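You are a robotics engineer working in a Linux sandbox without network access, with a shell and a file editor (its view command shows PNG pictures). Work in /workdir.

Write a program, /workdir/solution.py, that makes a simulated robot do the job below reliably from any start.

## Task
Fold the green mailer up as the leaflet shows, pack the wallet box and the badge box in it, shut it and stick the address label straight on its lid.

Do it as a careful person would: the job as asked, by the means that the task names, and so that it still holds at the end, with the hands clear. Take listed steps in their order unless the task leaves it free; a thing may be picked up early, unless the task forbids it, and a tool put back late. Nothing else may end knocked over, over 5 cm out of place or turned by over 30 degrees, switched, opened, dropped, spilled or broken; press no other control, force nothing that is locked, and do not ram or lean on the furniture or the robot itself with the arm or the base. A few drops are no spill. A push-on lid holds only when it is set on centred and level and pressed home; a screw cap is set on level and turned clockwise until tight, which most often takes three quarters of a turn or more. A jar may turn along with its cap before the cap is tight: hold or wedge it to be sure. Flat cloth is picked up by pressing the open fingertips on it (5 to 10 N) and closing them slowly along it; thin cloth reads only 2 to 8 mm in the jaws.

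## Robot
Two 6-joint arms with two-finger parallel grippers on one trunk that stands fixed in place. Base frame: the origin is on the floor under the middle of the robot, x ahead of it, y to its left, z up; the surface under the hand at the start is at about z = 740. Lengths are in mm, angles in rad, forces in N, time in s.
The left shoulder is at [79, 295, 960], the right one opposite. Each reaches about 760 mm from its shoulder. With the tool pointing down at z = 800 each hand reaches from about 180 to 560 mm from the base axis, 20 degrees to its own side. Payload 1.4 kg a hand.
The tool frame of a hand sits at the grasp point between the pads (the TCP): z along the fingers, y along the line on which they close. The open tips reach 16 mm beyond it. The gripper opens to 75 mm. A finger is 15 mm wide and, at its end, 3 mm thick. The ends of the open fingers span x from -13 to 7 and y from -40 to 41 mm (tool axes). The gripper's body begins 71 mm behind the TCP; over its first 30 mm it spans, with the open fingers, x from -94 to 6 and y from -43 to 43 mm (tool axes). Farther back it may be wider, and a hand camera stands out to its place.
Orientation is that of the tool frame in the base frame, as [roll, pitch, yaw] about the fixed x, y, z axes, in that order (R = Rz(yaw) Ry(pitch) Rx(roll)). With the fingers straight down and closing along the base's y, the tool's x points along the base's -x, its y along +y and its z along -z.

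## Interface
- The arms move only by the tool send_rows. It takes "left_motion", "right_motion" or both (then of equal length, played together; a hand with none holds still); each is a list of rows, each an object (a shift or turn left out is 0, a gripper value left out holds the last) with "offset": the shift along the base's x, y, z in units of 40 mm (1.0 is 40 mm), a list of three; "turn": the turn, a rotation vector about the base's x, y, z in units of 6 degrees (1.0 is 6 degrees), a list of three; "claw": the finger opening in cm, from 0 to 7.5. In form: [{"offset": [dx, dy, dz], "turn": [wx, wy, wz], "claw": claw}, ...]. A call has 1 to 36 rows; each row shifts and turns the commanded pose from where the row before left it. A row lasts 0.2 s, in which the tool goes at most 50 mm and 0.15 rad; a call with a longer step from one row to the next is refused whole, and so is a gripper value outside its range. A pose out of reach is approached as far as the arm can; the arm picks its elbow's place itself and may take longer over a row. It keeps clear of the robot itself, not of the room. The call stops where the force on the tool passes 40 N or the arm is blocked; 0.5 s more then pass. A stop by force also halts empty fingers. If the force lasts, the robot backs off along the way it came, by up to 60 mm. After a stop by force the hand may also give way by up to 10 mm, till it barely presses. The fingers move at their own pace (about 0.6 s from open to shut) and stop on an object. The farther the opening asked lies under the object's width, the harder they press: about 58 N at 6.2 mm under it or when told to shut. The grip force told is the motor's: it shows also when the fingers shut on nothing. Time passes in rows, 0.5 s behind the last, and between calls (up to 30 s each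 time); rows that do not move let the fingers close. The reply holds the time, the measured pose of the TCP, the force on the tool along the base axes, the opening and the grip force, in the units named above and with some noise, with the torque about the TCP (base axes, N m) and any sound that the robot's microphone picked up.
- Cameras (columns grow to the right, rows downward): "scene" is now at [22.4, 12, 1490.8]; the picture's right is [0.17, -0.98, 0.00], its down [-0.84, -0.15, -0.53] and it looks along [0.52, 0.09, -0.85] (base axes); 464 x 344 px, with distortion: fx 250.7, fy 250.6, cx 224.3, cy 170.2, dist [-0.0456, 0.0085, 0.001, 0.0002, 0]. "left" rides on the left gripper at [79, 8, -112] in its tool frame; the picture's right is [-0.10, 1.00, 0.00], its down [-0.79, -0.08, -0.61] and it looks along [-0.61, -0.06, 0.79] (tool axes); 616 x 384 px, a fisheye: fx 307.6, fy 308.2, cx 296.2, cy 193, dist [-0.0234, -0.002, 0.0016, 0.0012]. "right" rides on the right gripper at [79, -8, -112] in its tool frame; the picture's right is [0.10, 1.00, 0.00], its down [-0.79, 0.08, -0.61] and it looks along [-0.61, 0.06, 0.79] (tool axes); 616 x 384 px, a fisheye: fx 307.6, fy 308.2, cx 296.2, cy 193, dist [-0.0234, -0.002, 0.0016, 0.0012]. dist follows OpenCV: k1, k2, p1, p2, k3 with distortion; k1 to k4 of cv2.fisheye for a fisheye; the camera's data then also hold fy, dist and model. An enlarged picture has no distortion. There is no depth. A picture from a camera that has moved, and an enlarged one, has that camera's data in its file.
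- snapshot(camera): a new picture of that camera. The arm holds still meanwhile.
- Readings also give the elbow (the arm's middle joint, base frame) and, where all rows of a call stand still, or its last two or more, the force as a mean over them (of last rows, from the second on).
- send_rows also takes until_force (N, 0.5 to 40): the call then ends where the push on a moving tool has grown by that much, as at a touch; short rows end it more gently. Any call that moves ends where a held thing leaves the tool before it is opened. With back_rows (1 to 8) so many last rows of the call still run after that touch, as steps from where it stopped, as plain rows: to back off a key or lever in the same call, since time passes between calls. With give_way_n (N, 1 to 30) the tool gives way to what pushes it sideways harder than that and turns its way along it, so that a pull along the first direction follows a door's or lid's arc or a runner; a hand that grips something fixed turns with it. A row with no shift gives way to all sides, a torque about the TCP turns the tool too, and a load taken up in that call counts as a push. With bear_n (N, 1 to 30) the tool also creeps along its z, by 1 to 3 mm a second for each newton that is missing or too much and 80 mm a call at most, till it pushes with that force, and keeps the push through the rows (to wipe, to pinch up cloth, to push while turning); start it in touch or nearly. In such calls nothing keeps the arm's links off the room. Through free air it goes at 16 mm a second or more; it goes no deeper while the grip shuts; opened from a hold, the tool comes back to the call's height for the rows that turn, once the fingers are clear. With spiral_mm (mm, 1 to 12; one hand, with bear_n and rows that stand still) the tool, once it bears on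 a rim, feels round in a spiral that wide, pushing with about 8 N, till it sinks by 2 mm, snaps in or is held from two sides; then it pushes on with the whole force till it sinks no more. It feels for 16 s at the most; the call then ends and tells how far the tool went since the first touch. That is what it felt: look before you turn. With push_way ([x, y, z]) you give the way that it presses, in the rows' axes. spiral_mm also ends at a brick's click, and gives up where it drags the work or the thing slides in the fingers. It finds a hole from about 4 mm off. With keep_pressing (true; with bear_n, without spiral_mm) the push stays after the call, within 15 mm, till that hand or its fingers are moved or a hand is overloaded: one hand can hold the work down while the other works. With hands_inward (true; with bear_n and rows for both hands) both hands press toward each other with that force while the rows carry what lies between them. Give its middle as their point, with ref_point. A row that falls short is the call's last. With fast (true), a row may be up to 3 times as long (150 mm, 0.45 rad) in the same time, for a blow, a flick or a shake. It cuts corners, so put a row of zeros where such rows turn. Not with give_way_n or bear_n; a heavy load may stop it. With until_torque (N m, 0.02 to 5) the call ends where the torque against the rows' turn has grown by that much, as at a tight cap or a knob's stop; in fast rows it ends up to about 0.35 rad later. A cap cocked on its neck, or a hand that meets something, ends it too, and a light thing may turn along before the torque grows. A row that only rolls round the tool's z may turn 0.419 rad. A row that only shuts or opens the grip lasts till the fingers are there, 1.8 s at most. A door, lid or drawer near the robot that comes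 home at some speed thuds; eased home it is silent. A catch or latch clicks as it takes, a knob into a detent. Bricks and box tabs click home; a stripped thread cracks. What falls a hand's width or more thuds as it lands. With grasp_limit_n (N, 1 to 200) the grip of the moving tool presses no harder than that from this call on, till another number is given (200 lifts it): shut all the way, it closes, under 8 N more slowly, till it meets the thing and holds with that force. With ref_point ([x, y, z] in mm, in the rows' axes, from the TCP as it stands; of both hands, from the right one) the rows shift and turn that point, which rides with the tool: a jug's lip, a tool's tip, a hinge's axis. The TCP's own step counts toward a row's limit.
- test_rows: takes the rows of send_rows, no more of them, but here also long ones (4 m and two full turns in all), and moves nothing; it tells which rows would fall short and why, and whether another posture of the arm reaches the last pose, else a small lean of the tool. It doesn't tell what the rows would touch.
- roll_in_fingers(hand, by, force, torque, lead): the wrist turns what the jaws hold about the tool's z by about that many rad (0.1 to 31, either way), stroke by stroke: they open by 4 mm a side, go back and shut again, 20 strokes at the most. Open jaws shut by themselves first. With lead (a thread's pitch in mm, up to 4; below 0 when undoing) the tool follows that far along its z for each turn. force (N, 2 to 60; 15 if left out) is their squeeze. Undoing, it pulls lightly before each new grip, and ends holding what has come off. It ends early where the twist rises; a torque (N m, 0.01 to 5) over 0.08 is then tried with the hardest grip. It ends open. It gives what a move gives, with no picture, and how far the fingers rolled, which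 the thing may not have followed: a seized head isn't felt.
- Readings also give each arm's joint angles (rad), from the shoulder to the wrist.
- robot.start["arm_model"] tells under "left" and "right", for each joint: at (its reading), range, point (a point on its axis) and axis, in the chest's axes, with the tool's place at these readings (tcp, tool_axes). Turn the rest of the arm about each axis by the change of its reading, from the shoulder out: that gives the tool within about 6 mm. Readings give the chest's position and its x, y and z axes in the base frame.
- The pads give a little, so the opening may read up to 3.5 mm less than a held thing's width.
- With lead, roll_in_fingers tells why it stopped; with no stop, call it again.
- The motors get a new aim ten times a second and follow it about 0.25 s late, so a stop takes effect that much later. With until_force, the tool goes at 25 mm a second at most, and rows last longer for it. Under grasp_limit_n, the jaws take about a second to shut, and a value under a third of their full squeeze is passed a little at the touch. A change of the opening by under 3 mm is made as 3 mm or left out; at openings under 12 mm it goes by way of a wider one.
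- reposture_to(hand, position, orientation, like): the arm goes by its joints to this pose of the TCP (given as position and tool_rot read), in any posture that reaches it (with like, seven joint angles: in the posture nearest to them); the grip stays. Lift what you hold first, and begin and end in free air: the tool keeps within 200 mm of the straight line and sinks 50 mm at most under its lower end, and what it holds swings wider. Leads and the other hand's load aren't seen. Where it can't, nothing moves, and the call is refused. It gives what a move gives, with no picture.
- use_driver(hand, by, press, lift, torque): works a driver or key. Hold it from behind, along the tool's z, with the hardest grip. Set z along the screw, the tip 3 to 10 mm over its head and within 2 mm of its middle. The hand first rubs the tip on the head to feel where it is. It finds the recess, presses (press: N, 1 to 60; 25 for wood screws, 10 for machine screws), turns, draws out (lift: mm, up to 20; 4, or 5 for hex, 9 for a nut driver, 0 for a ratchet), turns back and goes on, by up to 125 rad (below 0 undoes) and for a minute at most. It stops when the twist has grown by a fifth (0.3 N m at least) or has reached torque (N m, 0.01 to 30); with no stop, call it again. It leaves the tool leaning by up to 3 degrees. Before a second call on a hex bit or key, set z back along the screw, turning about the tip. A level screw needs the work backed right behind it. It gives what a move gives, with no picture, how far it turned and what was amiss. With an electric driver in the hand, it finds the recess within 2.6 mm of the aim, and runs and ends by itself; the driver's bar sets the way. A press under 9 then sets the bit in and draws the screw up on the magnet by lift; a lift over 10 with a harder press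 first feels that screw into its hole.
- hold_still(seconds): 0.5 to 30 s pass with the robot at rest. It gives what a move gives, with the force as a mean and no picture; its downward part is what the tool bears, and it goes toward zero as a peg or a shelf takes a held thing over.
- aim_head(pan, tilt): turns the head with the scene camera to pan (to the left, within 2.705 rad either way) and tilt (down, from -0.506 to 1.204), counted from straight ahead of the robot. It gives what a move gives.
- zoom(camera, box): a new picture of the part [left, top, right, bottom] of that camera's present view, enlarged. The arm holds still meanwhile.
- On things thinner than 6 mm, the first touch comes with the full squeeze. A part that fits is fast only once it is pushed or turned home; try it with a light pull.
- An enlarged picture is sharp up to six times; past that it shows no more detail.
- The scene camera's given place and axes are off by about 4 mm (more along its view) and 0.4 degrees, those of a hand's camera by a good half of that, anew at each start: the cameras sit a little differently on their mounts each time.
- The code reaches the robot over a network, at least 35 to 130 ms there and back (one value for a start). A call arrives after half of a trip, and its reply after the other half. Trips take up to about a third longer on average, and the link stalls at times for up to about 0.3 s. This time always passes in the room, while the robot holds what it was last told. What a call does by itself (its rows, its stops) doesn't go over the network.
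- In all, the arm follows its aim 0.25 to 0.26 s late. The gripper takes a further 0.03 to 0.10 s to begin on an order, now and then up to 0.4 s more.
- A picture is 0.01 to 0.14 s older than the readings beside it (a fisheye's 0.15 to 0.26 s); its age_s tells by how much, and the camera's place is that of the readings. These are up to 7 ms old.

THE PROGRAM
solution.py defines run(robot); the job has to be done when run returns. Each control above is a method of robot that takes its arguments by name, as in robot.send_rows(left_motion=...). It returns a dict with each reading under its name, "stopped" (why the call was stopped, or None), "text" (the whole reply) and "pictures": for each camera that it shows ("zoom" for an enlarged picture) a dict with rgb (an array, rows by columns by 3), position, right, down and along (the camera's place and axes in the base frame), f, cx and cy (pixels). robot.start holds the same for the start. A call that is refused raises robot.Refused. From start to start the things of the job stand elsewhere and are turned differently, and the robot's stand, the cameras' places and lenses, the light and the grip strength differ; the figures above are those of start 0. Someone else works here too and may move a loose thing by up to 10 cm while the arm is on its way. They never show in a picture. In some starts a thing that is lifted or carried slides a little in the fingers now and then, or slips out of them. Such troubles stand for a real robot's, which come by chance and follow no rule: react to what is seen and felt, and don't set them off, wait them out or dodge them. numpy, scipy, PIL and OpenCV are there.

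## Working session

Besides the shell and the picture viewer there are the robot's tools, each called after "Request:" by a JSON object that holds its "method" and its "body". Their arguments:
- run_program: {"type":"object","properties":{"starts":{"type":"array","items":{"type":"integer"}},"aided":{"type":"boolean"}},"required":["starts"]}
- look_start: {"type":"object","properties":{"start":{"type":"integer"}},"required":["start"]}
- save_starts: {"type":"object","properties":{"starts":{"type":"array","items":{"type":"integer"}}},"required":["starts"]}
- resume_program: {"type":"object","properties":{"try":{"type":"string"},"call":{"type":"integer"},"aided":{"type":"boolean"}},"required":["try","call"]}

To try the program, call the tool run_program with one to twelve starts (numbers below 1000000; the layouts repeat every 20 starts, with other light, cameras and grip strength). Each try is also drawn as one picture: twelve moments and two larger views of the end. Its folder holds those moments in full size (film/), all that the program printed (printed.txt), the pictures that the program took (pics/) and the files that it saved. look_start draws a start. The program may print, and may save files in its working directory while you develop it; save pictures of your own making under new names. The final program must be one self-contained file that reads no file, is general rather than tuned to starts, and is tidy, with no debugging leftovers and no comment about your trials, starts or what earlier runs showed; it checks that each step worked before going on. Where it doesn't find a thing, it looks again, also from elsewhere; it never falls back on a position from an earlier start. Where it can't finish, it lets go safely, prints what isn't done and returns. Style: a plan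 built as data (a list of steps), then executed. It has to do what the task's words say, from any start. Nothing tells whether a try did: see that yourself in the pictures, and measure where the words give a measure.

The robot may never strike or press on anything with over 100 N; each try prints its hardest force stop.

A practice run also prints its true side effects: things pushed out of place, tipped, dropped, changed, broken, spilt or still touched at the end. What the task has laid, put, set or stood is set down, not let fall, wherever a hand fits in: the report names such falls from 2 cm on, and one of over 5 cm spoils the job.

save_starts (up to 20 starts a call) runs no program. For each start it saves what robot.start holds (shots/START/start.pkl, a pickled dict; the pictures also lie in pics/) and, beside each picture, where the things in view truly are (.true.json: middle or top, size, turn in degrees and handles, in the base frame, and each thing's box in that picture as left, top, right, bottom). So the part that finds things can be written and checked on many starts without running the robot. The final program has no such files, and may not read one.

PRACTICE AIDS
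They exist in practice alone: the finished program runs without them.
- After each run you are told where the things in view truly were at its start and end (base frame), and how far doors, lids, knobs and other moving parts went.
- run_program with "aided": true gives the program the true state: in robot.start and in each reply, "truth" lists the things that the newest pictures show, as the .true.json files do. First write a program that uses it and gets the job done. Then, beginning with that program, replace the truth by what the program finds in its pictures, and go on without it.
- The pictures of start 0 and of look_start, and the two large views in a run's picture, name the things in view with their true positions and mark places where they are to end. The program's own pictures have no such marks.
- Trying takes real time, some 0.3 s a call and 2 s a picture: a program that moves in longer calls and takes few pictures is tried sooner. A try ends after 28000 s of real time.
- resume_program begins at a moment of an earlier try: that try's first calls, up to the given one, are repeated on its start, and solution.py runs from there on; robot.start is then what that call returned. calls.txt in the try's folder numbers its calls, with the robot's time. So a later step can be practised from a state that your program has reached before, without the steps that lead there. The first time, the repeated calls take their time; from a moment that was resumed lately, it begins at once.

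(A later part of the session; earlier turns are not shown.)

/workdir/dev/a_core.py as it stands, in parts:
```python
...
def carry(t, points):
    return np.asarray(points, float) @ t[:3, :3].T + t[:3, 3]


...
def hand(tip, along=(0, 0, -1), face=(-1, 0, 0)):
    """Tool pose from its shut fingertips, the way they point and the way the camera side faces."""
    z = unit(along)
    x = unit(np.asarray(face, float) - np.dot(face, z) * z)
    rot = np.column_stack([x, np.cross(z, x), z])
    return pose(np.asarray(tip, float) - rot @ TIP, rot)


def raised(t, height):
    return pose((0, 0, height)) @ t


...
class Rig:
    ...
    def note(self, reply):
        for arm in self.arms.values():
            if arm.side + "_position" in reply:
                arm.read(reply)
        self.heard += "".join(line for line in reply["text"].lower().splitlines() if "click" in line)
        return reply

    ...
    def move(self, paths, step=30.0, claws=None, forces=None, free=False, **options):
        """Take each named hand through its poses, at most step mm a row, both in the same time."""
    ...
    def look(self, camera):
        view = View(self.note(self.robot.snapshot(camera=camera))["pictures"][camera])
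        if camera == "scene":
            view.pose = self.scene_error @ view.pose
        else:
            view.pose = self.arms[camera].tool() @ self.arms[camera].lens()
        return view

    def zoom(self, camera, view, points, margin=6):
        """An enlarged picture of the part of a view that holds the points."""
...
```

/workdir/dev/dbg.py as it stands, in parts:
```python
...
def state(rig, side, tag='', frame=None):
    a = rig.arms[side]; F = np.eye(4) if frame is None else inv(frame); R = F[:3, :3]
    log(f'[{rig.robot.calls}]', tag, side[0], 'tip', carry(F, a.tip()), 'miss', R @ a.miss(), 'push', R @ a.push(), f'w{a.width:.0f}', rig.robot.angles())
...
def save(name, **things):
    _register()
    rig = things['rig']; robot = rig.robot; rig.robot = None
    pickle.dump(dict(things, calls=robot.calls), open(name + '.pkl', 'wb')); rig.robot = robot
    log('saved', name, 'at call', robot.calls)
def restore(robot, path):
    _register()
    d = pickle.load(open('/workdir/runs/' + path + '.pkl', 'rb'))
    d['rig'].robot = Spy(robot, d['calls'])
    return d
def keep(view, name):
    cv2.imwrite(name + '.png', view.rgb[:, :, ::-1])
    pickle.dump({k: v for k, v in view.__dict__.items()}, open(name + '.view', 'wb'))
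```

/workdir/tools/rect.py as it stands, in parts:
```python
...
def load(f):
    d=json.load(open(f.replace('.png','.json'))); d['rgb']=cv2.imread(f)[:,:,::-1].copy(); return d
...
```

View /workdir/start0/pics/000_scene.png

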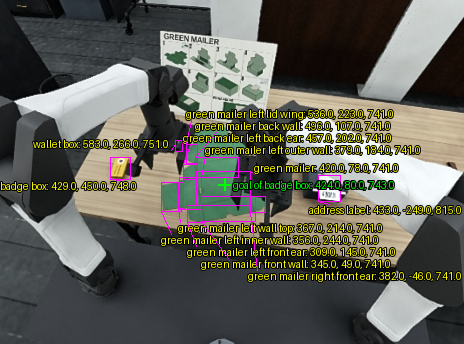

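```bash
cd /workdir && ls runs/009_start14 runs/009_start14/film runs/009_start14/pics pics && cat runs/009_start14/log.txt | tail -40; python3 -c "
import json
d=json.load(open('shots/14/pics/000_scene.true.json'))
for t in (d if isinstance(d,list) else d['things']): print(t)
"
```

```text
pics:

runs/009_start14:
a0.png
a0.view
a20.png
a20.view
a60.png
a60.view
a90.png
a90.view
b.png
b.view
cal.pkl
calls.txt
edge.pkl
film
film.png
log.txt
pics
printed.txt
solution.py

runs/009_start14/film:
00_0s.png
01_4s.png
02_16s.png
03_22s.png
04_34s.png
05_41s.png
06_48s.png
07_54s.png
08_64s.png
09_70s.png
10_82s.png
11_85s.png

runs/009_start14/pics:
000_left.json
000_left.png
000_right.json
000_right.png
000_scene.json
000_scene.png
003_scene.json
003_scene.png
004_zoom.json
004_zoom.png
006_left.json
006_left.png
009_left.json
009_left.png
011_left.json
011_left.png
014_left.json
014_left.png
016_left.json
016_left.png
019_left.json
019_left.png
021_left.json
021_left.png
025_right.json
025_right.png
028_right.json
028_right.png
030_right.json
030_right.png
033_right.json
033_right.png
035_right.json
035_right.png
038_scene.json
038_scene.png
049_zoom.json
049_zoom.png
050_right.json
050_right.png
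057_zoom.json
057_zoom.png
062_zoom.json
062_zoom.png
065_zoom.json
065_zoom.png
068_zoom.json
068_zoom.png
True innov [-1.3  0.6 -0.1 -0.1 -0.2 -0.2] blank [409.8  53.8 740. ] -88.2 [-0.1  0.4 -0.2 -2.3 -0.4 -0.2] [-0.   0.   0.1] 1.7
[19] park l tip [289.3 409.4 946.7] miss [0.7 0.6 3.3] push [ 0.1 -0.   1.8] w0  M=[406.0, 57.0, 741.0] -88.0 t0
lag [[0.2 0.8 0.6 0.8 0.6 0.4]
 [0.2 0.7 0.5 0.8 0.7 0.4]]
[20] tour r tip [386.1   3.4 857.9] miss [-0.3  3.9 -1.7] push [-0.1 -0.1 -0.4] w0  M=[406.0, 57.0, 741.0] -88.0 t0
True innov [ 16.1 -15.    1.2  -1.1   2.2   3.7] blank [406.4  53.7 740. ] -88.3 [-1.1  0.4 -0.   1.8 -0.7 -4.8] [ 0.  -0.  -0.3] 2.2
[22] tour r tip [455.2  25.  819.9] miss [-1.  -1.1 -2.2] push [-0.1 -0.1 -0.4] w0  M=[406.0, 57.0, 741.0] -88.0 t0
True innov [-1.4 -2.  -0.3 -0.5  0.5 -0.2] blank [406.1  54.  740. ] -88.4 [-1.1  0.5 -0.1  2.1 -0.6 -4.6] [ 0.  -0.  -0.5] 2.6
[24] tour r tip [400.7  54.2 806.4] miss [5.  3.  4.9] push [-0.2 -0.2  1.1] w0  M=[406.0, 57.0, 741.0] -88.0 t0
True innov [-1.4 -1.4 -0.2 -0.6  0.3  0.2] blank [406.5  53.5 740. ] -88.3 [-1.2  0.5  0.1  2.1 -0.7 -4.9] [ 0.  -0.  -0.2] 2.9
[26] tour r tip [418.6  40.4 823.6] miss [-1.  -0.4 -0.6] push [-0.1 -0.  -0.1] w0  M=[406.0, 57.0, 741.0] -88.0 t0
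True innov [-1.2  0.2  0.8  0.1 -0.   0.1] blank [406.7  53.4 740. ] -88.3 [-1.2  0.5 -0.   2.2 -0.7 -5. ] [ 0. -0.  0.] 3.2
[28] tour r tip [425.8  46.1 795.9] miss [ 2.4 -0.4  4.1] push [-0.   0.   0.9] w0  M=[406.0, 57.0, 741.0] -88.0 t0
True innov [-0.5 -1.  -0.2 -0.1  0.3  0. ] blank [406.4  53.5 740. ] -88.3 [-1.2  0.5  0.1  2.2 -0.8 -4.9] [ 0.  -0.   0.1] 3.5
[30] park r tip [ 288.5 -409.1  949.3] miss [ 1.5 -0.9  0.7] push [ 0.  -0.   0.4] w0  M=[406.0, 57.0, 741.0] -88.0 t0
lag [[0.4 1.1 0.9 0.9 0.5 0.4]
 [0.3 1.  0.8 0.7 0.5 0.4]]
scene [ 3.4 -0.1  0.3  0.2  0.1 -0.3]
saved cal at call 30
[32] above l tip [-41.9  15.5  13.7] miss [-3.1 -0.5 -2.7] push [ 0.3  0.1 -1.2] w0  M=[406.0, 57.0, 741.0] -88.0 t0
[33] touch l tip [-43.1   9.5   3.6] miss [-1.9  5.5 -0.6] push [ 0.6  0.2 -4.1] w0  M=[406.0, 57.0, 741.0] -88.0 t0
[34] hold l tip [-44.8   9.5   2.9] miss [-0.2  5.5  0.1] push [  0.9  -0.5 -12.7] w0  M=[406.0, 57.0, 741.0] -88.0 t0
[35] pre r tip [  47.8 -123.7    6.8] miss [-2.8  3.7  3.2] push [ 0.1  0.5 -0.8] w0  M=[406.0, 57.0, 741.0] -88.0 t0
[36] down r tip [  51.2 -120.8   -2. ] miss [-6.2  2.8  3.5] push [ 0.   0.2 -0.4] w0  M=[406.0, 57.0, 741.0] -88.0 t0
[39] settled r tip [  47.7 -121.4    0.7] miss [-2.7  3.4  0.8] push [-0.1 -0.2  0.7] w0  M=[406.0, 57.0, 741.0] -88.0 t0
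saved edge at call 41
[42] in r tip [  44.  -112.     4.6] miss [ 1.   0.  -3.1] push [ 0.1  0.3 -0.4] w0  M=[406.0, 57.0, 741.0] -88.0 t0
[43] push r tip [  42.8 -100.4    9.3] miss [  2.2 -11.6  -7.8] push [-0.   0.4 -0.4] w0  M=[406.0, 57.0, 741.0] -88.0 t0
[44] a5 r tip [ 43.1 -99.4  12.6] miss [  1.9 -11.2  -5.9] push [-0.  -0.4  0.9] w0  M=[406.0, 57.0, 741.0] -88.0 t0
[45] a10 r tip [ 42.1 -96.8  20.1] miss [  2.9 -12.   -8.5] push [-0.1 -0.3  0.6] w0  M=[406.0, 57.0, 741.0] -88.0 t0
[46] a20 r tip [ 44.2 -95.   26.7] miss [ 0.8 -9.2 -6. ] push [ 0.1 -0.4  0.5] w0  M=[406.0, 57.0, 741.0] -88.0 t0
[48] a30 r tip [ 45.5 -93.1  33.1] miss [-0.5 -5.  -4.7] push [-0.2 -0.4  0.3] w0  M=[406.0, 57.0, 741.0] -88.0 t0
[49] a45 r tip [ 47.6 -88.1  38. ] miss [-2.6  0.9 -0.8] push [ 0.  -0.4  0.7] w0  M=[406.0, 57.0, 741.0] -88.0 t0
[50] a60 r tip [ 46.8 -76.8  46.6] miss [-1.8  0.1 -1.4] push [ 0.1 -0.4  0.5] w0  M=[406.0, 57.0, 741.0] -88.0 t0
[52] a75 r tip [ 46.5 -67.   51.6] miss [-1.5  2.4 -1.3] push [ 0.   0.1 -0.2] w0  M=[406.0, 57.0, 741.0] -88.0 t0
[53] a90 r tip [ 48.2 -54.   53.2] miss [-3.2  2.5 -1.2] push [ 0.   0.  -0.1] w0  M=[406.0, 57.0, 741.0] -88.0 t0
[55] back r tip [  46.6 -104.2   48.8] miss [-1.6  4.2  1.2] push [-0.2 -0.5  1.3] w0  M=[406.0, 57.0, 741.0] -88.0 t0
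[57] a105 r tip [ 43.8 -40.3  50.8] miss [ 1.2  1.2 -2.9] push [-0.   0.2 -0.6] w0  M=[406.0, 57.0, 741.0] -88.0 t0
[58] back r tip [  46.3 -103.8   49.8] miss [-1.3  3.8  0.2] push [-0.1 -0.3  0.7] w0  M=[406.0, 57.0, 741.0] -88.0 t0
   ! 59 ['right hand out of reach, approached as far as the arm can: row 13 (row 13: the arm would meet the other arm; short by 3.0 mm and 0.0 rad)']
{'name': 'green mailer', 'centre': [406.0, 57.0, 741.0], 'size': [166.0, 103.0, 3.0], 'yaw': -88.0, 'tilt': 0, 'foot_top_z': [740.0, 743.0], 'box': [193, 136, 234, 158]}
{'name': 'wallet box', 'centre': [450.0, 349.0, 749.0], 'size': [85.0, 52.0, 18.0], 'yaw': -94.0, 'tilt': 0, 'foot_top_z': [740.0, 758.0], 'box': [134, 129, 157, 143]}
{'name': 'green mailer inside', 'top': [410.0, 58.0, 743.0], 'size': [122.0, 76.0], 'yaw': -88.0}
{'name': 'badge box', 'centre': [563.0, 351.0, 748.0], 'size': [80.0, 45.0, 17.0], 'yaw': -160.0, 'tilt': 0, 'foot_top_z': [740.0, 757.0], 'box': [142, 105, 156, 124]}
{'name': 'address label', 'centre': [511.0, -311.0, 815.0], 'size': [60.0, 85.0, 0.0], 'yaw': -75.0, 'tilt': 0, 'foot_top_z': [814.0, 816.0], 'box': [294, 109, 316, 126]}
{'name': 'green mailer right front ear', 'centre': [331.0, -48.0, 741.0], 'handles': [[335.0, -65.0, 741.0]], 'moves': 'turns', 'axis': [-1.0, -0.04, 0.0], 'pivot': [328.0, -26.0, 741.0], 'now': -0.0, 'shut_open': [90.0, 0.0], 'box': [233, 158, 245, 170]}
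{'name': 'green mailer front wall', 'centre': [326.0, 54.0, 741.0], 'moves': 'turns', 'axis': [-0.04, 1.0, 0.0], 'pivot': [355.0, 55.0, 741.0], 'now': 0.0, 'shut_open': [90.0, 0.0], 'box': [193, 157, 234, 172]}
{'name': 'green mailer right outer wall', 'centre': [410.0, -56.0, 741.0], 'moves': 'turns', 'axis': [-1.0, -0.04, 0.0], 'pivot': [409.0, -26.0, 741.0], 'now': -0.0, 'shut_open': [90.0, 0.0], 'box': [233, 135, 248, 158]}
{'name': 'green mailer right wall top', 'centre': [412.0, -88.0, 741.0], 'moves': 'turns', 'axis': [-1.0, -0.04, 0.0], 'pivot': [412.0, -85.0, 741.0], 'now': -0.0, 'shut_open': [90.0, 0.0], 'box': [247, 141, 250, 156]}
{'name': 'green mailer right inner wall', 'centre': [413.0, -120.0, 741.0], 'handles': [[414.0, -142.0, 741.0]], 'moves': 'turns', 'axis': [-1.0, -0.04, 0.0], 'pivot': [412.0, -92.0, 741.0], 'now': -0.0, 'shut_open': [90.0, 0.0], 'box': [248, 141, 260, 156]}
{'name': 'green mailer right back ear', 'centre': [490.0, -42.0, 741.0], 'handles': [[486.0, -59.0, 741.0]], 'moves': 'turns', 'axis': [-1.0, -0.04, 0.0], 'pivot': [491.0, -19.0, 741.0], 'now': 0.0, 'shut_open': [90.0, 0.0]}
{'name': 'green mailer left front ear', 'centre': [323.0, 157.0, 741.0], 'handles': [[326.0, 174.0, 741.0]], 'moves': 'turns', 'axis': [1.0, 0.04, 0.0], 'pivot': [322.0, 134.0, 741.0], 'now': -0.0, 'shut_open': [90.0, 0.0], 'box': [182, 159, 193, 171]}
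{'name': 'green mailer back wall', 'centre': [487.0, 60.0, 741.0], 'moves': 'turns', 'axis': [0.04, -1.0, 0.0], 'pivot': [458.0, 59.0, 741.0], 'now': -0.0, 'shut_open': [90.0, 0.0], 'box': [194, 124, 228, 136]}
{'name': 'green mailer left outer wall', 'centre': [402.0, 170.0, 741.0], 'moves': 'turns', 'axis': [1.0, 0.04, 0.0], 'pivot': [403.0, 141.0, 741.0], 'now': -0.0, 'shut_open': [90.0, 0.0], 'box': [178, 136, 193, 159]}
{'name': 'green mailer left wall top', 'centre': [401.0, 203.0, 741.0], 'moves': 'turns', 'axis': [1.0, 0.04, 0.0], 'pivot': [401.0, 200.0, 741.0], 'now': -0.0, 'shut_open': [90.0, 0.0], 'box': [176, 137, 180, 158]}
{'name': 'green mailer right lid wing', 'centre': [570.0, -30.0, 741.0], 'handles': [[581.0, -50.0, 741.0]], 'moves': 'turns', 'axis': [-1.0, -0.04, 0.0], 'pivot': [568.0, -9.0, 741.0], 'now': 0.0, 'shut_open': [90.0, 0.0], 'box': [229, 106, 240, 112]}
```

View /workdir/runs/009_start14/film.png

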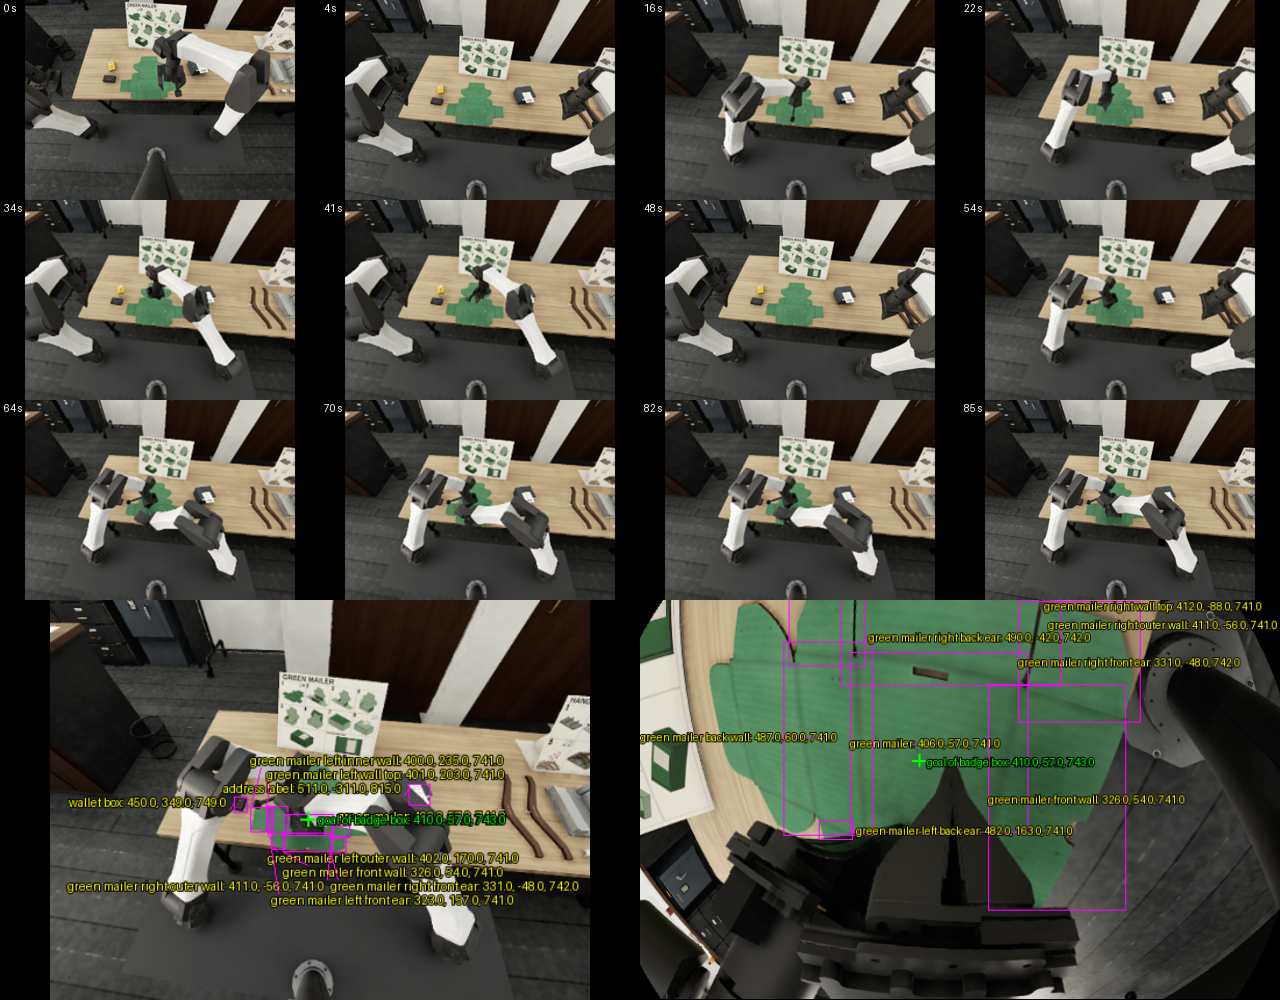

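```bash
cd /workdir && ls runs/00[2-8]*/ runs/002_start1/pics runs/003_start14/pics | head -120; cat tools/env.py tools/mont.py tools/build.sh
```

```text
runs/002_start1/:
pics

runs/002_start1/pics:
000_left.json
000_left.png
000_right.json
000_right.png
000_scene.json
000_scene.png

runs/003_start14/:
calls.txt
film
film.png
pics
printed.txt
solution.py

runs/003_start14/pics:
000_left.json
000_left.png
000_right.json
000_right.png
000_scene.json
000_scene.png
003_scene.json
003_scene.png
004_zoom.json
004_zoom.png
005_zoom.json
005_zoom.png
006_zoom.json
006_zoom.png
007_zoom.json
007_zoom.png
008_zoom.json
008_zoom.png
009_zoom.json
009_zoom.png
010_zoom.json
010_zoom.png

runs/004_start14/:
calls.txt
film
film.png
pics
printed.txt
solution.py

runs/005_start14/:
cal.pkl
cal2.pkl
calls.txt
film
film.png
pics
printed.txt
solution.py

runs/005_start18/:
cal.pkl
cal2.pkl
calls.txt
film
film.png
pics
printed.txt
solution.py

runs/006_start14/:
calls.txt
film
film.png
log.txt
pics
printed.txt
solution.py
t.pkl

runs/007_start14/:
cal.pkl
calls.txt
film
film.png
log.txt
pics
printed.txt
solution.py

runs/008_start14/:
cal.pkl
calls.txt
film
film.png
finger0.png
finger0.view
finger1.png
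finger1.view
finger2.png
finger2.view
log.txt
pics
printed.txt
solution.py
tip0.png
tip0.view
tip1.png
tip1.view
tip2.png
tip2.view
import os,sys,pickle,json,time
_cwd=os.getcwd(); os.chdir('/tmp')
exec(open('/workdir/solution.py').read())
os.chdir(_cwd)
def loadview(f):
    v=View.__new__(View); v.__dict__.update(pickle.load(open(f,'rb'))); return v
def picview(f):
    d=json.load(open(f.replace('.png','.json'))); d['rgb']=cv2.imread(f)[:,:,::-1].copy(); return View(d)
import sys
from PIL import Image, ImageDraw
def mont(files,out,cols=3,scale=1.0):
    ims=[Image.open(f).convert('RGB') for f in files]
    ims=[im.resize((int(im.width*scale),int(im.height*scale)),Image.LANCZOS) for im in ims]
    w=max(i.width for i in ims);h=max(i.height for i in ims)
    rows=(len(ims)+cols-1)//cols
    W=Image.new('RGB',(w*min(cols,len(ims)),h*rows))
    for i,im in enumerate(ims):
        d=ImageDraw.Draw(im); d.text((3,3),'/'.join(files[i].split('/')[-1:]),fill=(255,0,255))
        W.paste(im,((i%cols)*w,(i//cols)*h))
    W.save(out)
if __name__=='__main__':
    mont(sys.argv[4:],sys.argv[1],int(sys.argv[2]),float(sys.argv[3]))
#!/bin/bash
cd /workdir/dev; cat "$@" > ../solution.py; cd ..; python3 -m py_compile solution.py && date
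```

```bash
cd /workdir && python3 tools/mont.py /tmp/m.png 3 1.2 runs/003_start14/pics/0{04,05,06,07,08,09,10}_zoom.png
```

```text
(no output)
```

View /tmp/m.png

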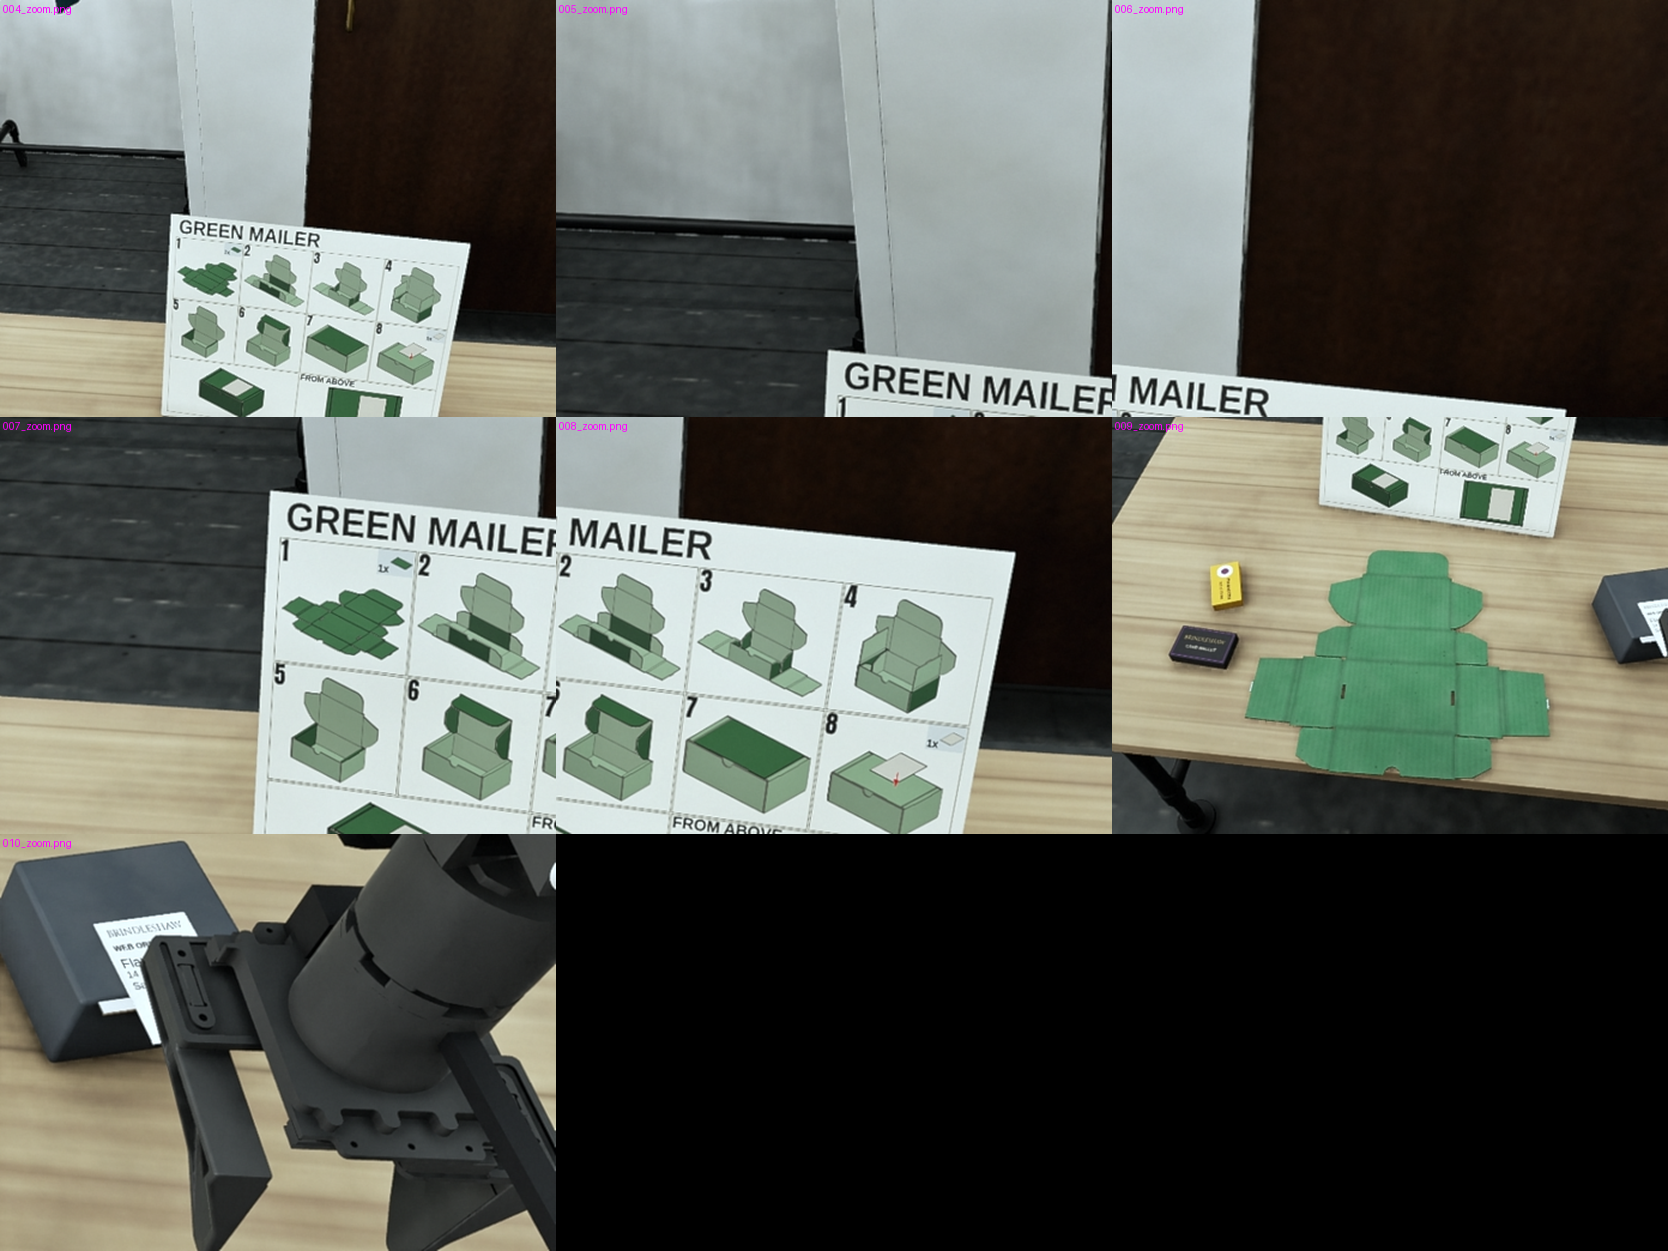

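```bash
cd /workdir && head -50 runs/009_start14/calls.txt | cut -c1-150; cat > dev/e6.py <<'EOF'
def run(robot):
    d=restore(robot,'009_start14/cal'); rig=d['rig']; M=d['blank']; R=M[:3,:3]
    L,Rt=rig.arms['left'],rig.arms['right']
    def H(tip,along=(0,0,-1),face=(0,-1,0)): return M@hand(tip,along,face)
    def pic(name,P=((-100,-120,0),(210,60,60))):
        keep(rig.zoom('scene',scene,carry(M,P)),name)
    hold=H((-55,0,3),(0.5,0,-1),(-1,0,0))
    rig.move({'left':[raised(hold,60),raised(hold,8)]},free=True); state(rig,'left','above',M)
    rig.move({'left':hold},step=4,forces={'left':np.array([0,0,-12.])}); state(rig,'left','hold',M)
    scene=rig.look('scene')
    th=np.radians(15)
    al=(-np.sin(th),0,-np.cos(th)); fc=(0,-1,0)
    F=lambda *v:{'right':R@np.array(v,float)}
    rig.move({'right':[H((218,-28,80),al,fc),H((216,-28,10),al,fc)]},free=True); state(rig,'right','pre',M)
    rig.move({'right':H((214,-28,0.5),al,fc)},step=4,forces=F(0,0,-2)); state(rig,'right','down',M)
    rig.look('right')
    rig.move({'right':H((208,-28,0.5),al,fc)},step=3,forces=F(-2,0,-2)); state(rig,'right','in',M)
    rig.move({'right':H((208,-28,0.5),al,fc)},step=3,forces=F(-4,0,-2)); state(rig,'right','push',M)
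    pic('a0')
    for h in (3,6,12,20):
        rig.move({'right':H((208-h/4,-28,h),al,fc)},step=2,forces=F(-3*(1-h/30),0,0)); state(rig,'right',f'h{h}',M)
    pic('a1')
    for a in (20,40,60,90):
        t=np.radians(a); r=max(50,120-a*1.5)
        rig.move({'right':H((86+r*np.cos(t),-28,1.5+r*np.sin(t)),al,fc)},step=6); state(rig,'right',f'a{a}',M)
    pic('a2')
    rig.move({'right':H((150,-28,20),al,fc)},step=8); state(rig,'right','back',M); pic('b')
    rig.note(rig.robot.hold_still(seconds=20)); state(rig,'right','later',M); state(rig,'left','',M)
EOF
tools/build.sh a_core.py b_blank.py dbg.py cal_dev.py e6.py
```

```text
1 3.0 s send_rows
2 4.2 s aim_head
3 4.2 s snapshot
4 4.5 s zoom
5 7.2 s send_rows
6 7.3 s snapshot
7 10.6 s send_rows
8 10.6 s snapshot
9 13.1 s send_rows
10 13.2 s snapshot
11 16.5 s send_rows
12 16.6 s snapshot
13 19.1 s send_rows
14 19.2 s snapshot
15 21.7 s send_rows
16 21.8 s snapshot
17 24.4 s send_rows
18 24.4 s snapshot
19 27.4 s send_rows
20 30.2 s send_rows
21 30.3 s snapshot
22 33.5 s send_rows
23 33.6 s snapshot
24 38.0 s send_rows
25 38.1 s snapshot
26 40.7 s send_rows
27 40.8 s snapshot
28 44.5 s send_rows
29 44.5 s snapshot
30 48.4 s send_rows
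31 48.5 s snapshot
32 52.1 s send_rows
33 53.1 s send_rows
34 53.9 s send_rows
35 58.0 s send_rows
36 59.2 s send_rows
37 60.0 s send_rows
38 60.8 s send_rows
39 61.6 s send_rows
40 61.6 s zoom
41 61.7 s snapshot
42 62.7 s send_rows
43 63.5 s send_rows
44 64.5 s send_rows
45 65.5 s send_rows
46 66.9 s send_rows
47 67.0 s zoom
48 68.3 s send_rows
49 69.9 s send_rows
50 71.5 s send_rows
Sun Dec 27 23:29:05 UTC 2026
```

Request:
{"method": "resume_program", "body": {"try": "009_start14", "call": 30, "aided": true}}

```text
start 14: the program ran to its end; ended at 95 s after 22 calls; force stops 0; side effects: order box is still touched; picture: runs/010_start14/film.png
truly, at the start (base frame, mm): green mailer middle [406.0, 57.0, 741.0], turned -88.0 degrees; wallet box middle [450.0, 349.0, 749.0], turned -94.0 degrees; green mailer inside top [410.0, 58.0, 743.0], turned -88.0 degrees; badge box middle [563.0, 351.0, 748.0], turned -160.0 degrees; address label middle [511.0, -311.0, 815.0], turned -75.0 degrees; green mailer right front ear middle [331.0, -48.0, 741.0], turned to -0.0 degrees (shut 90.0, open 0.0); green mailer front wall middle [326.0, 54.0, 741.0], turned to 0.0 degrees (shut 90.0, open 0.0); green mailer right outer wall middle [410.0, -56.0, 741.0], turned to -0.0 degrees (shut 90.0, open 0.0); green mailer right wall top middle [412.0, -88.0, 741.0], turned to -0.0 degrees (shut 90.0, open 0.0); green mailer right inner wall middle [413.0, -120.0, 741.0], turned to -0.0 degrees (shut 90.0, open 0.0); green mailer right back ear middle [490.0, -42.0, 741.0], turned to 0.0 degrees (shut 90.0, open 0.0); green mailer left front ear middle [323.0, 157.0, 741.0], turned to -0.0 degrees (shut 90.0, open 0.0); green mailer back wall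 middle [487.0, 60.0, 741.0], turned to -0.0 degrees (shut 90.0, open 0.0); green mailer left outer wall middle [402.0, 170.0, 741.0], turned to -0.0 degrees (shut 90.0, open 0.0); green mailer left wall top middle [401.0, 203.0, 741.0], turned to -0.0 degrees (shut 90.0, open 0.0); green mailer right lid wing middle [570.0, -30.0, 741.0], turned to 0.0 degrees (shut 90.0, open 0.0)
truly, at the end (base frame, mm): green mailer middle [406.0, 57.0, 741.0], turned -88.0 degrees; wallet box middle [450.0, 349.0, 749.0], turned -94.0 degrees; green mailer inside top [410.0, 57.0, 743.0], turned -88.0 degrees; badge box middle [563.0, 351.0, 748.0], turned -160.0 degrees; address label middle [511.0, -311.0, 815.0], turned -75.0 degrees; green mailer right wall top middle [412.0, -88.0, 742.0], turned to 0.9 degrees (shut 90.0, open 0.0); green mailer right inner wall middle [413.0, -120.0, 743.0], turned to 1.1 degrees (shut 90.0, open 0.0); green mailer left outer wall middle [402.0, 170.0, 741.0], turned to 0.0 degrees (shut 90.0, open 0.0); green mailer right outer wall middle [411.0, -56.0, 742.0], turned to 0.1 degrees (shut 90.0, open 0.0); green mailer right front ear middle [331.0, -48.0, 742.0], turned to -0.0 degrees (shut 90.0, open 0.0); green mailer left front ear middle [323.0, 157.0, 742.0], turned to 0.0 degrees (shut 90.0, open 0.0); green mailer left wall top middle [401.0, 203.0, 741.0], turned to -0.0 degrees (shut 90.0, open 0.0); green mailer left back ear middle [482.0, 163.0, 742.0], turned to 0.0 degrees (shut 90.0, open 0.0); green mailer front wall middle [326.0, 54.0, 742.0], turned to 0.0 degrees (shut 90.0, open 0.0); green mailer back wall middle [488.0, 60.0, 741.0], turned to 0.0 degrees (shut 90.0, open 0.0); green mailer left inner wall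 middle [400.0, 235.0, 741.0], turned to -0.0 degrees (shut 90.0, open 0.0)
truly, parts that move: green mailer right front ear turns from 90 (shut) to 0 (open) degrees: -0 at the start, -0 to -0 on the way, -0 at the end; green mailer front wall turns from 90 (shut) to 0 (open) degrees: 0 at the start, 0 to 0 on the way, 0 at the end; green mailer right outer wall turns from 90 (shut) to 0 (open) degrees: -0 at the start, -0 to 3.8 on the way, 0.1 at the end; green mailer right wall top turns from 90 (shut) to 0 (open) degrees: -0 at the start, -0 to 2.7 on the way, 0.9 at the end; green mailer right inner wall turns from 90 (shut) to 0 (open) degrees: -0 at the start, -0 to 2.4 on the way, 1.1 at the end; green mailer right back ear turns from 90 (shut) to 0 (open) degrees: 0 at the start, 0 to 0 on the way, 0 at the end; green mailer left front ear turns from 90 (shut) to 0 (open) degrees: -0 at the start, -0 to -0 on the way, 0 at the end; green mailer back wall turns from 90 (shut) to 0 (open) degrees: -0 at the start, -0 to -0 on the way, 0 at the end
```

```bash
cd /workdir/runs/010_start14 && cat log.txt; python3 ../../tools/mont.py /tmp/m.png 2 1.3 a0.png a1.png a2.png pics/*_right.png
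```

```text
[31] above l tip [-55.7  -1.2  11.7] miss [ 0.7  1.2 -0.7] push [ 0.4  0.  -1. ] w0  M=[406.0, 57.0, 741.0] -88.0 t0
[32] hold l tip [-59.2  -8.2   3.1] miss [ 4.2  8.2 -0.1] push [  1.8   0.1 -14.2] w0  M=[406.0, 57.0, 741.0] -88.0 t0
[34] pre r tip [215.2 -31.6   6. ] miss [0.8 3.6 4. ] push [-0.1 -0.  -0.3] w0  M=[406.0, 57.0, 741.0] -88.0 t0
[35] down r tip [214.5 -33.5  -0.8] miss [-0.5  5.5  1.3] push [-0.7 -0.1 -2.3] w0  M=[406.0, 57.0, 741.0] -88.0 t0
[37] in r tip [210.4 -28.3  -0.8] miss [-2.4  0.3  1.3] push [-2.   0.4 -1.7] w0  M=[406.0, 57.0, 741.0] -88.0 t0
[38] push r tip [209.6 -28.2  -1. ] miss [-1.6  0.2  1.5] push [-4.   0.3 -1.8] w0  M=[406.0, 57.0, 741.0] -88.0 t0
[40] h3 r tip [209.9 -28.8   1.4] miss [-2.6  0.8  1.6] push [-2.1 -0.4  1.9] w0 ROW=1 M=[406.0, 57.0, 741.0] -88.0 t0
[41] h6 r tip [209.7 -28.6   6.4] miss [-3.2  0.6 -0.4] push [-2.3 -0.4  0.8] w0 RIW=1 ROW=2 RWT=1 M=[406.0, 57.0, 741.0] -88.0 t0
[42] h12 r tip [209.4 -27.6  12.9] miss [-4.4 -0.4 -0.9] push [-2.  -0.5  0.2] w0 RIW=2 ROW=4 RWT=3 M=[406.0, 57.0, 741.0] -88.0 t0
[43] h20 r tip [199.7 -24.6  21.6] miss [ 3.3 -3.4 -1.6] push [-0.3 -0.1  0.5] w0 RIW=1 RWT=1 M=[406.0, 57.0, 741.0] -88.0 t0
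[45] a20 r tip [168.1 -26.1  33.7] miss [ 2.5 -1.9 -1.4] push [0.3 0.1 0.8] w0 RIW=1 RWT=1 M=[406.0, 57.0, 741.0] -88.0 t0
[46] a40 r tip [129.6 -26.7  40.3] miss [ 2.3 -1.3 -0.2] push [-0.  -0.  -0.1] w0 RIW=1 RWT=1 M=[406.0, 57.0, 741.0] -88.0 t0
[47] a60 r tip [108.9 -26.2  46.6] miss [ 2.1 -1.8 -1.8] push [-0.1 -0.  -0.2] w0 RIW=1 RWT=1 M=[406.0, 57.0, 741.0] -88.0 t0
[48] a90 r tip [ 84.8 -27.4  53.2] miss [ 1.2 -0.6 -1.7] push [-0.1 -0.2 -0.7] w0 RIW=1 RWT=1 M=[406.0, 57.0, 741.0] -88.0 t0
[50] back r tip [152.1 -30.8  17.1] miss [-2.1  2.8  2.9] push [0.  0.  0.2] w0 RIW=1 RWT=1 M=[406.0, 57.0, 741.0] -88.0 t0
[52] later r tip [152.2 -28.9  17.8] miss [-2.2  0.9  2.2] push [0.  0.  0.2] w0 RIW=1 RWT=1 M=[406.0, 57.0, 741.0] -88.0 t0
[52]  l tip [-58.8  -8.1   3.1] miss [ 3.8  8.1 -0.1] push [  1.7   0.2 -14.1] w0 RIW=1 RWT=1 M=[406.0, 57.0, 741.0] -88.0 t0
```

View /tmp/m.png

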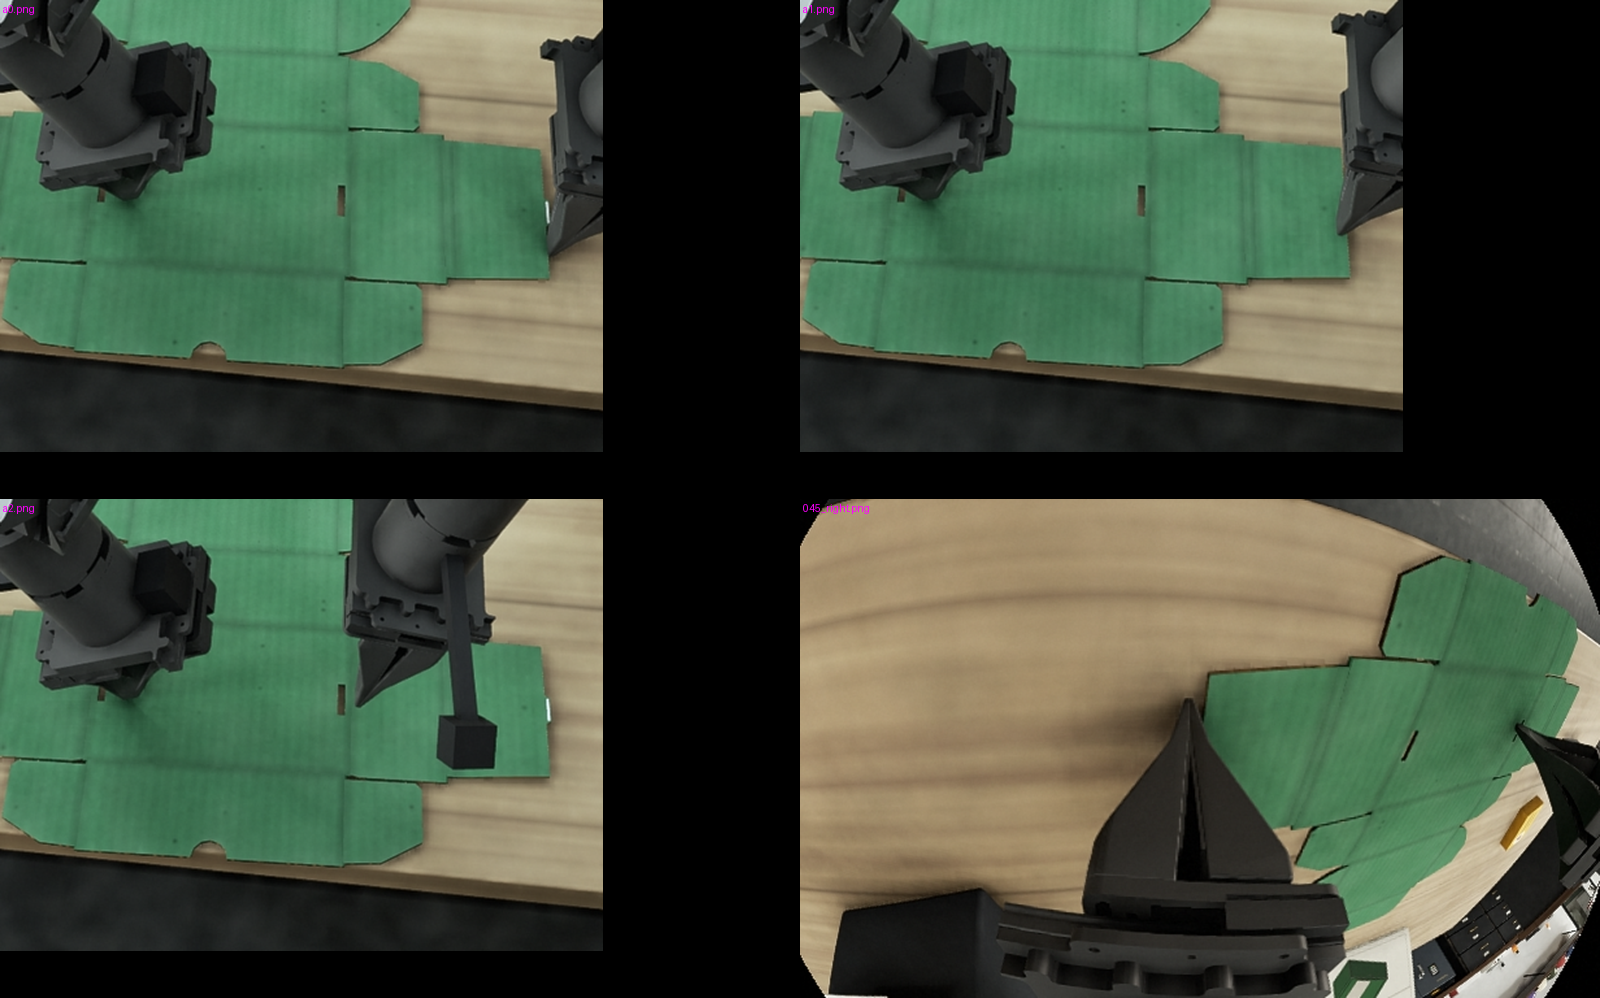

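```bash
cd /workdir && cat > dev/e6.py <<'EOF'
def run(robot):
    d=restore(robot,'009_start14/cal'); rig=d['rig']; M=d['blank']; R=M[:3,:3]
    L,Rt=rig.arms['left'],rig.arms['right']
    def H(tip,along=(0,0,-1),face=(0,-1,0)): return M@hand(tip,along,face)
    def pic(name,P=((-100,-120,0),(210,60,60))):
        keep(rig.zoom('scene',scene,carry(M,P)),name)
    hold=H((-55,0,3),(0.5,0,-1),(-1,0,0))
    rig.move({'left':[raised(hold,60),raised(hold,8)]},free=True); state(rig,'left','above',M)
    rig.move({'left':hold},step=4,forces={'left':np.array([0,0,-12.])}); state(rig,'left','hold',M)
    scene=rig.look('scene')
    th=np.radians(8)
    al=(-np.sin(th),0,-np.cos(th)); fc=(0,-1,0)
    F=lambda *v:{'right':R@np.array(v,float)}
    rig.move({'right':[H((218,-28,80),al,fc),H((216,-28,10),al,fc)]},free=True); state(rig,'right','pre',M)
    rig.move({'right':H((214,-28,0.5),al,fc)},step=4,forces=F(0,0,-2)); state(rig,'right','down',M)
    rig.move({'right':H((209,-28,0),al,fc)},step=3,forces=F(-4,0,-2)); state(rig,'right','push',M)
    for a in (5,10,20,30,40):
        t=np.radians(a); r=60
        rig.move({'right':H((149+r*np.cos(t),-28,r*np.sin(t)),al,fc)},step=3,forces=F(-4*np.cos(t),0,-4*np.sin(t)+0.5)); state(rig,'right',f'a{a}',M)
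    pic('a1')
    th=np.radians(40)
    al=(-np.sin(th),0,-np.cos(th))
    rig.move({'right':H((225,-28,30),al,fc)},step=6); state(rig,'right','off',M); pic('a2')
    rig.move({'right':H((220,-28,1),al,fc)},step=6); state(rig,'right','down',M)
    rig.move({'right':H((190,-28,2),al,fc)},step=4); state(rig,'right','under',M)
    rig.move({'right':H((150,-28,8),al,fc)},step=6); state(rig,'right','under',M); pic('a3')
    for a in (30,45,60,90):
        t=np.radians(a); r=50
        p=np.array([83+r*np.cos(t)+5*np.sin(t),-28,1.5+r*np.sin(t)-5*np.cos(t)])
        rig.move({'right':H(p,al,fc)},step=6); state(rig,'right',f'a{a}',M)
        if a>30:
            pic(f'p{a}')
            rig.move({'right':H((135,-28,5),al,fc)},step=8); state(rig,'right','back',M)
    pic('b')
    rig.note(rig.robot.hold_still(seconds=20)); state(rig,'right','later',M); state(rig,'left','',M)
    save('side',rig=rig,M=M,scene=scene)
EOF
tools/build.sh a_core.py b_blank.py dbg.py cal_dev.py e6.py
```

```text
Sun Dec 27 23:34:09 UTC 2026
```

Request:
{"method": "resume_program", "body": {"try": "009_start14", "call": 30, "aided": true}}

```text
start 14: the program ran to its end; ended at 109 s after 30 calls; force stops 0; side effects: order box is still touched; order box right inner is still touched; picture: runs/011_start14/film.png
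truly, at the start (base frame, mm): green mailer middle [406.0, 57.0, 741.0], turned -88.0 degrees; wallet box middle [450.0, 349.0, 749.0], turned -94.0 degrees; green mailer inside top [410.0, 58.0, 743.0], turned -88.0 degrees; badge box middle [563.0, 351.0, 748.0], turned -160.0 degrees; address label middle [511.0, -311.0, 815.0], turned -75.0 degrees; green mailer right front ear middle [331.0, -48.0, 741.0], turned to -0.0 degrees (shut 90.0, open 0.0); green mailer front wall middle [326.0, 54.0, 741.0], turned to 0.0 degrees (shut 90.0, open 0.0); green mailer right outer wall middle [410.0, -56.0, 741.0], turned to -0.0 degrees (shut 90.0, open 0.0); green mailer right wall top middle [412.0, -88.0, 741.0], turned to -0.0 degrees (shut 90.0, open 0.0); green mailer right inner wall middle [413.0, -120.0, 741.0], turned to -0.0 degrees (shut 90.0, open 0.0); green mailer right back ear middle [490.0, -42.0, 741.0], turned to 0.0 degrees (shut 90.0, open 0.0); green mailer left front ear middle [323.0, 157.0, 741.0], turned to -0.0 degrees (shut 90.0, open 0.0); green mailer back wall middle [487.0, 60.0, 741.0], turned to -0.0 degrees (shut 90.0, open 0.0); green mailer left outer wall middle [402.0, 170.0, 741.0], turned to -0.0 degrees (shut 90.0, open 0.0); green mailer left wall top middle [401.0, 203.0, 741.0], turned to -0.0 degrees (shut 90.0, open 0.0); green mailer right lid wing middle [570.0, -30.0, 741.0], turned to 0.0 degrees (shut 90.0, open 0.0)
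truly, at the end (base frame, mm): green mailer middle [410.0, 88.0, 741.0], turned -91.0 degrees; wallet box middle [450.0, 349.0, 749.0], turned -94.0 degrees; green mailer inside top [414.0, 88.0, 743.0], turned -91.0 degrees; badge box middle [563.0, 351.0, 748.0], turned -160.0 degrees; address label middle [511.0, -311.0, 815.0], turned -75.0 degrees; green mailer right inner wall middle [407.0, -90.0, 741.0], turned to 0.0 degrees (shut 90.0, open 0.0); green mailer right wall top middle [408.0, -58.0, 742.0], turned to -0.0 degrees (shut 90.0, open 0.0); green mailer left outer wall middle [412.0, 201.0, 742.0], turned to 0.0 degrees (shut 90.0, open 0.0); green mailer right outer wall middle [408.0, -25.0, 742.0], turned to 0.0 degrees (shut 90.0, open 0.0); green mailer front wall middle [329.0, 90.0, 742.0], turned to 0.0 degrees (shut 90.0, open 0.0); green mailer left front ear middle [332.0, 192.0, 742.0], turned to 0.0 degrees (shut 90.0, open 0.0); green mailer right front ear middle [329.0, -13.0, 742.0], turned to -0.0 degrees (shut 90.0, open 0.0); green mailer left wall top middle [413.0, 234.0, 742.0], turned to -0.0 degrees (shut 90.0, open 0.0); green mailer back wall middle [491.0, 87.0, 741.0], turned to 0.0 degrees (shut 90.0, open 0.0); green mailer left back ear middle [491.0, 189.0, 742.0], turned to 0.0 degrees (shut 90.0, open 0.0); green mailer right back ear middle [488.0, -15.0, 742.0], turned to 0.1 degrees (shut 90.0, open 0.0)
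truly, parts that move: green mailer right front ear turns from 90 (shut) to 0 (open) degrees: -0 at the start, -0 to -0 on the way, -0 at the end; green mailer front wall turns from 90 (shut) to 0 (open) degrees: 0 at the start, 0 to 0 on the way, 0 at the end; green mailer right outer wall turns from 90 (shut) to 0 (open) degrees: -0 at the start, -0 to 4.6 on the way, 0 at the end; green mailer right wall top turns from 90 (shut) to 0 (open) degrees: -0 at the start, -0.1 to 5.3 on the way, -0 at the end; green mailer right inner wall turns from 90 (shut) to 0 (open) degrees: -0 at the start, -0 to 4.9 on the way, 0 at the end; green mailer right back ear turns from 90 (shut) to 0 (open) degrees: 0 at the start, 0 to 0.1 on the way, 0.1 at the end; green mailer left front ear turns from 90 (shut) to 0 (open) degrees: -0 at the start, -0 to -0 on the way, 0 at the end; green mailer back wall turns from 90 (shut) to 0 (open) degrees: -0 at the start, -0 to -0 on the way, 0 at the end
```

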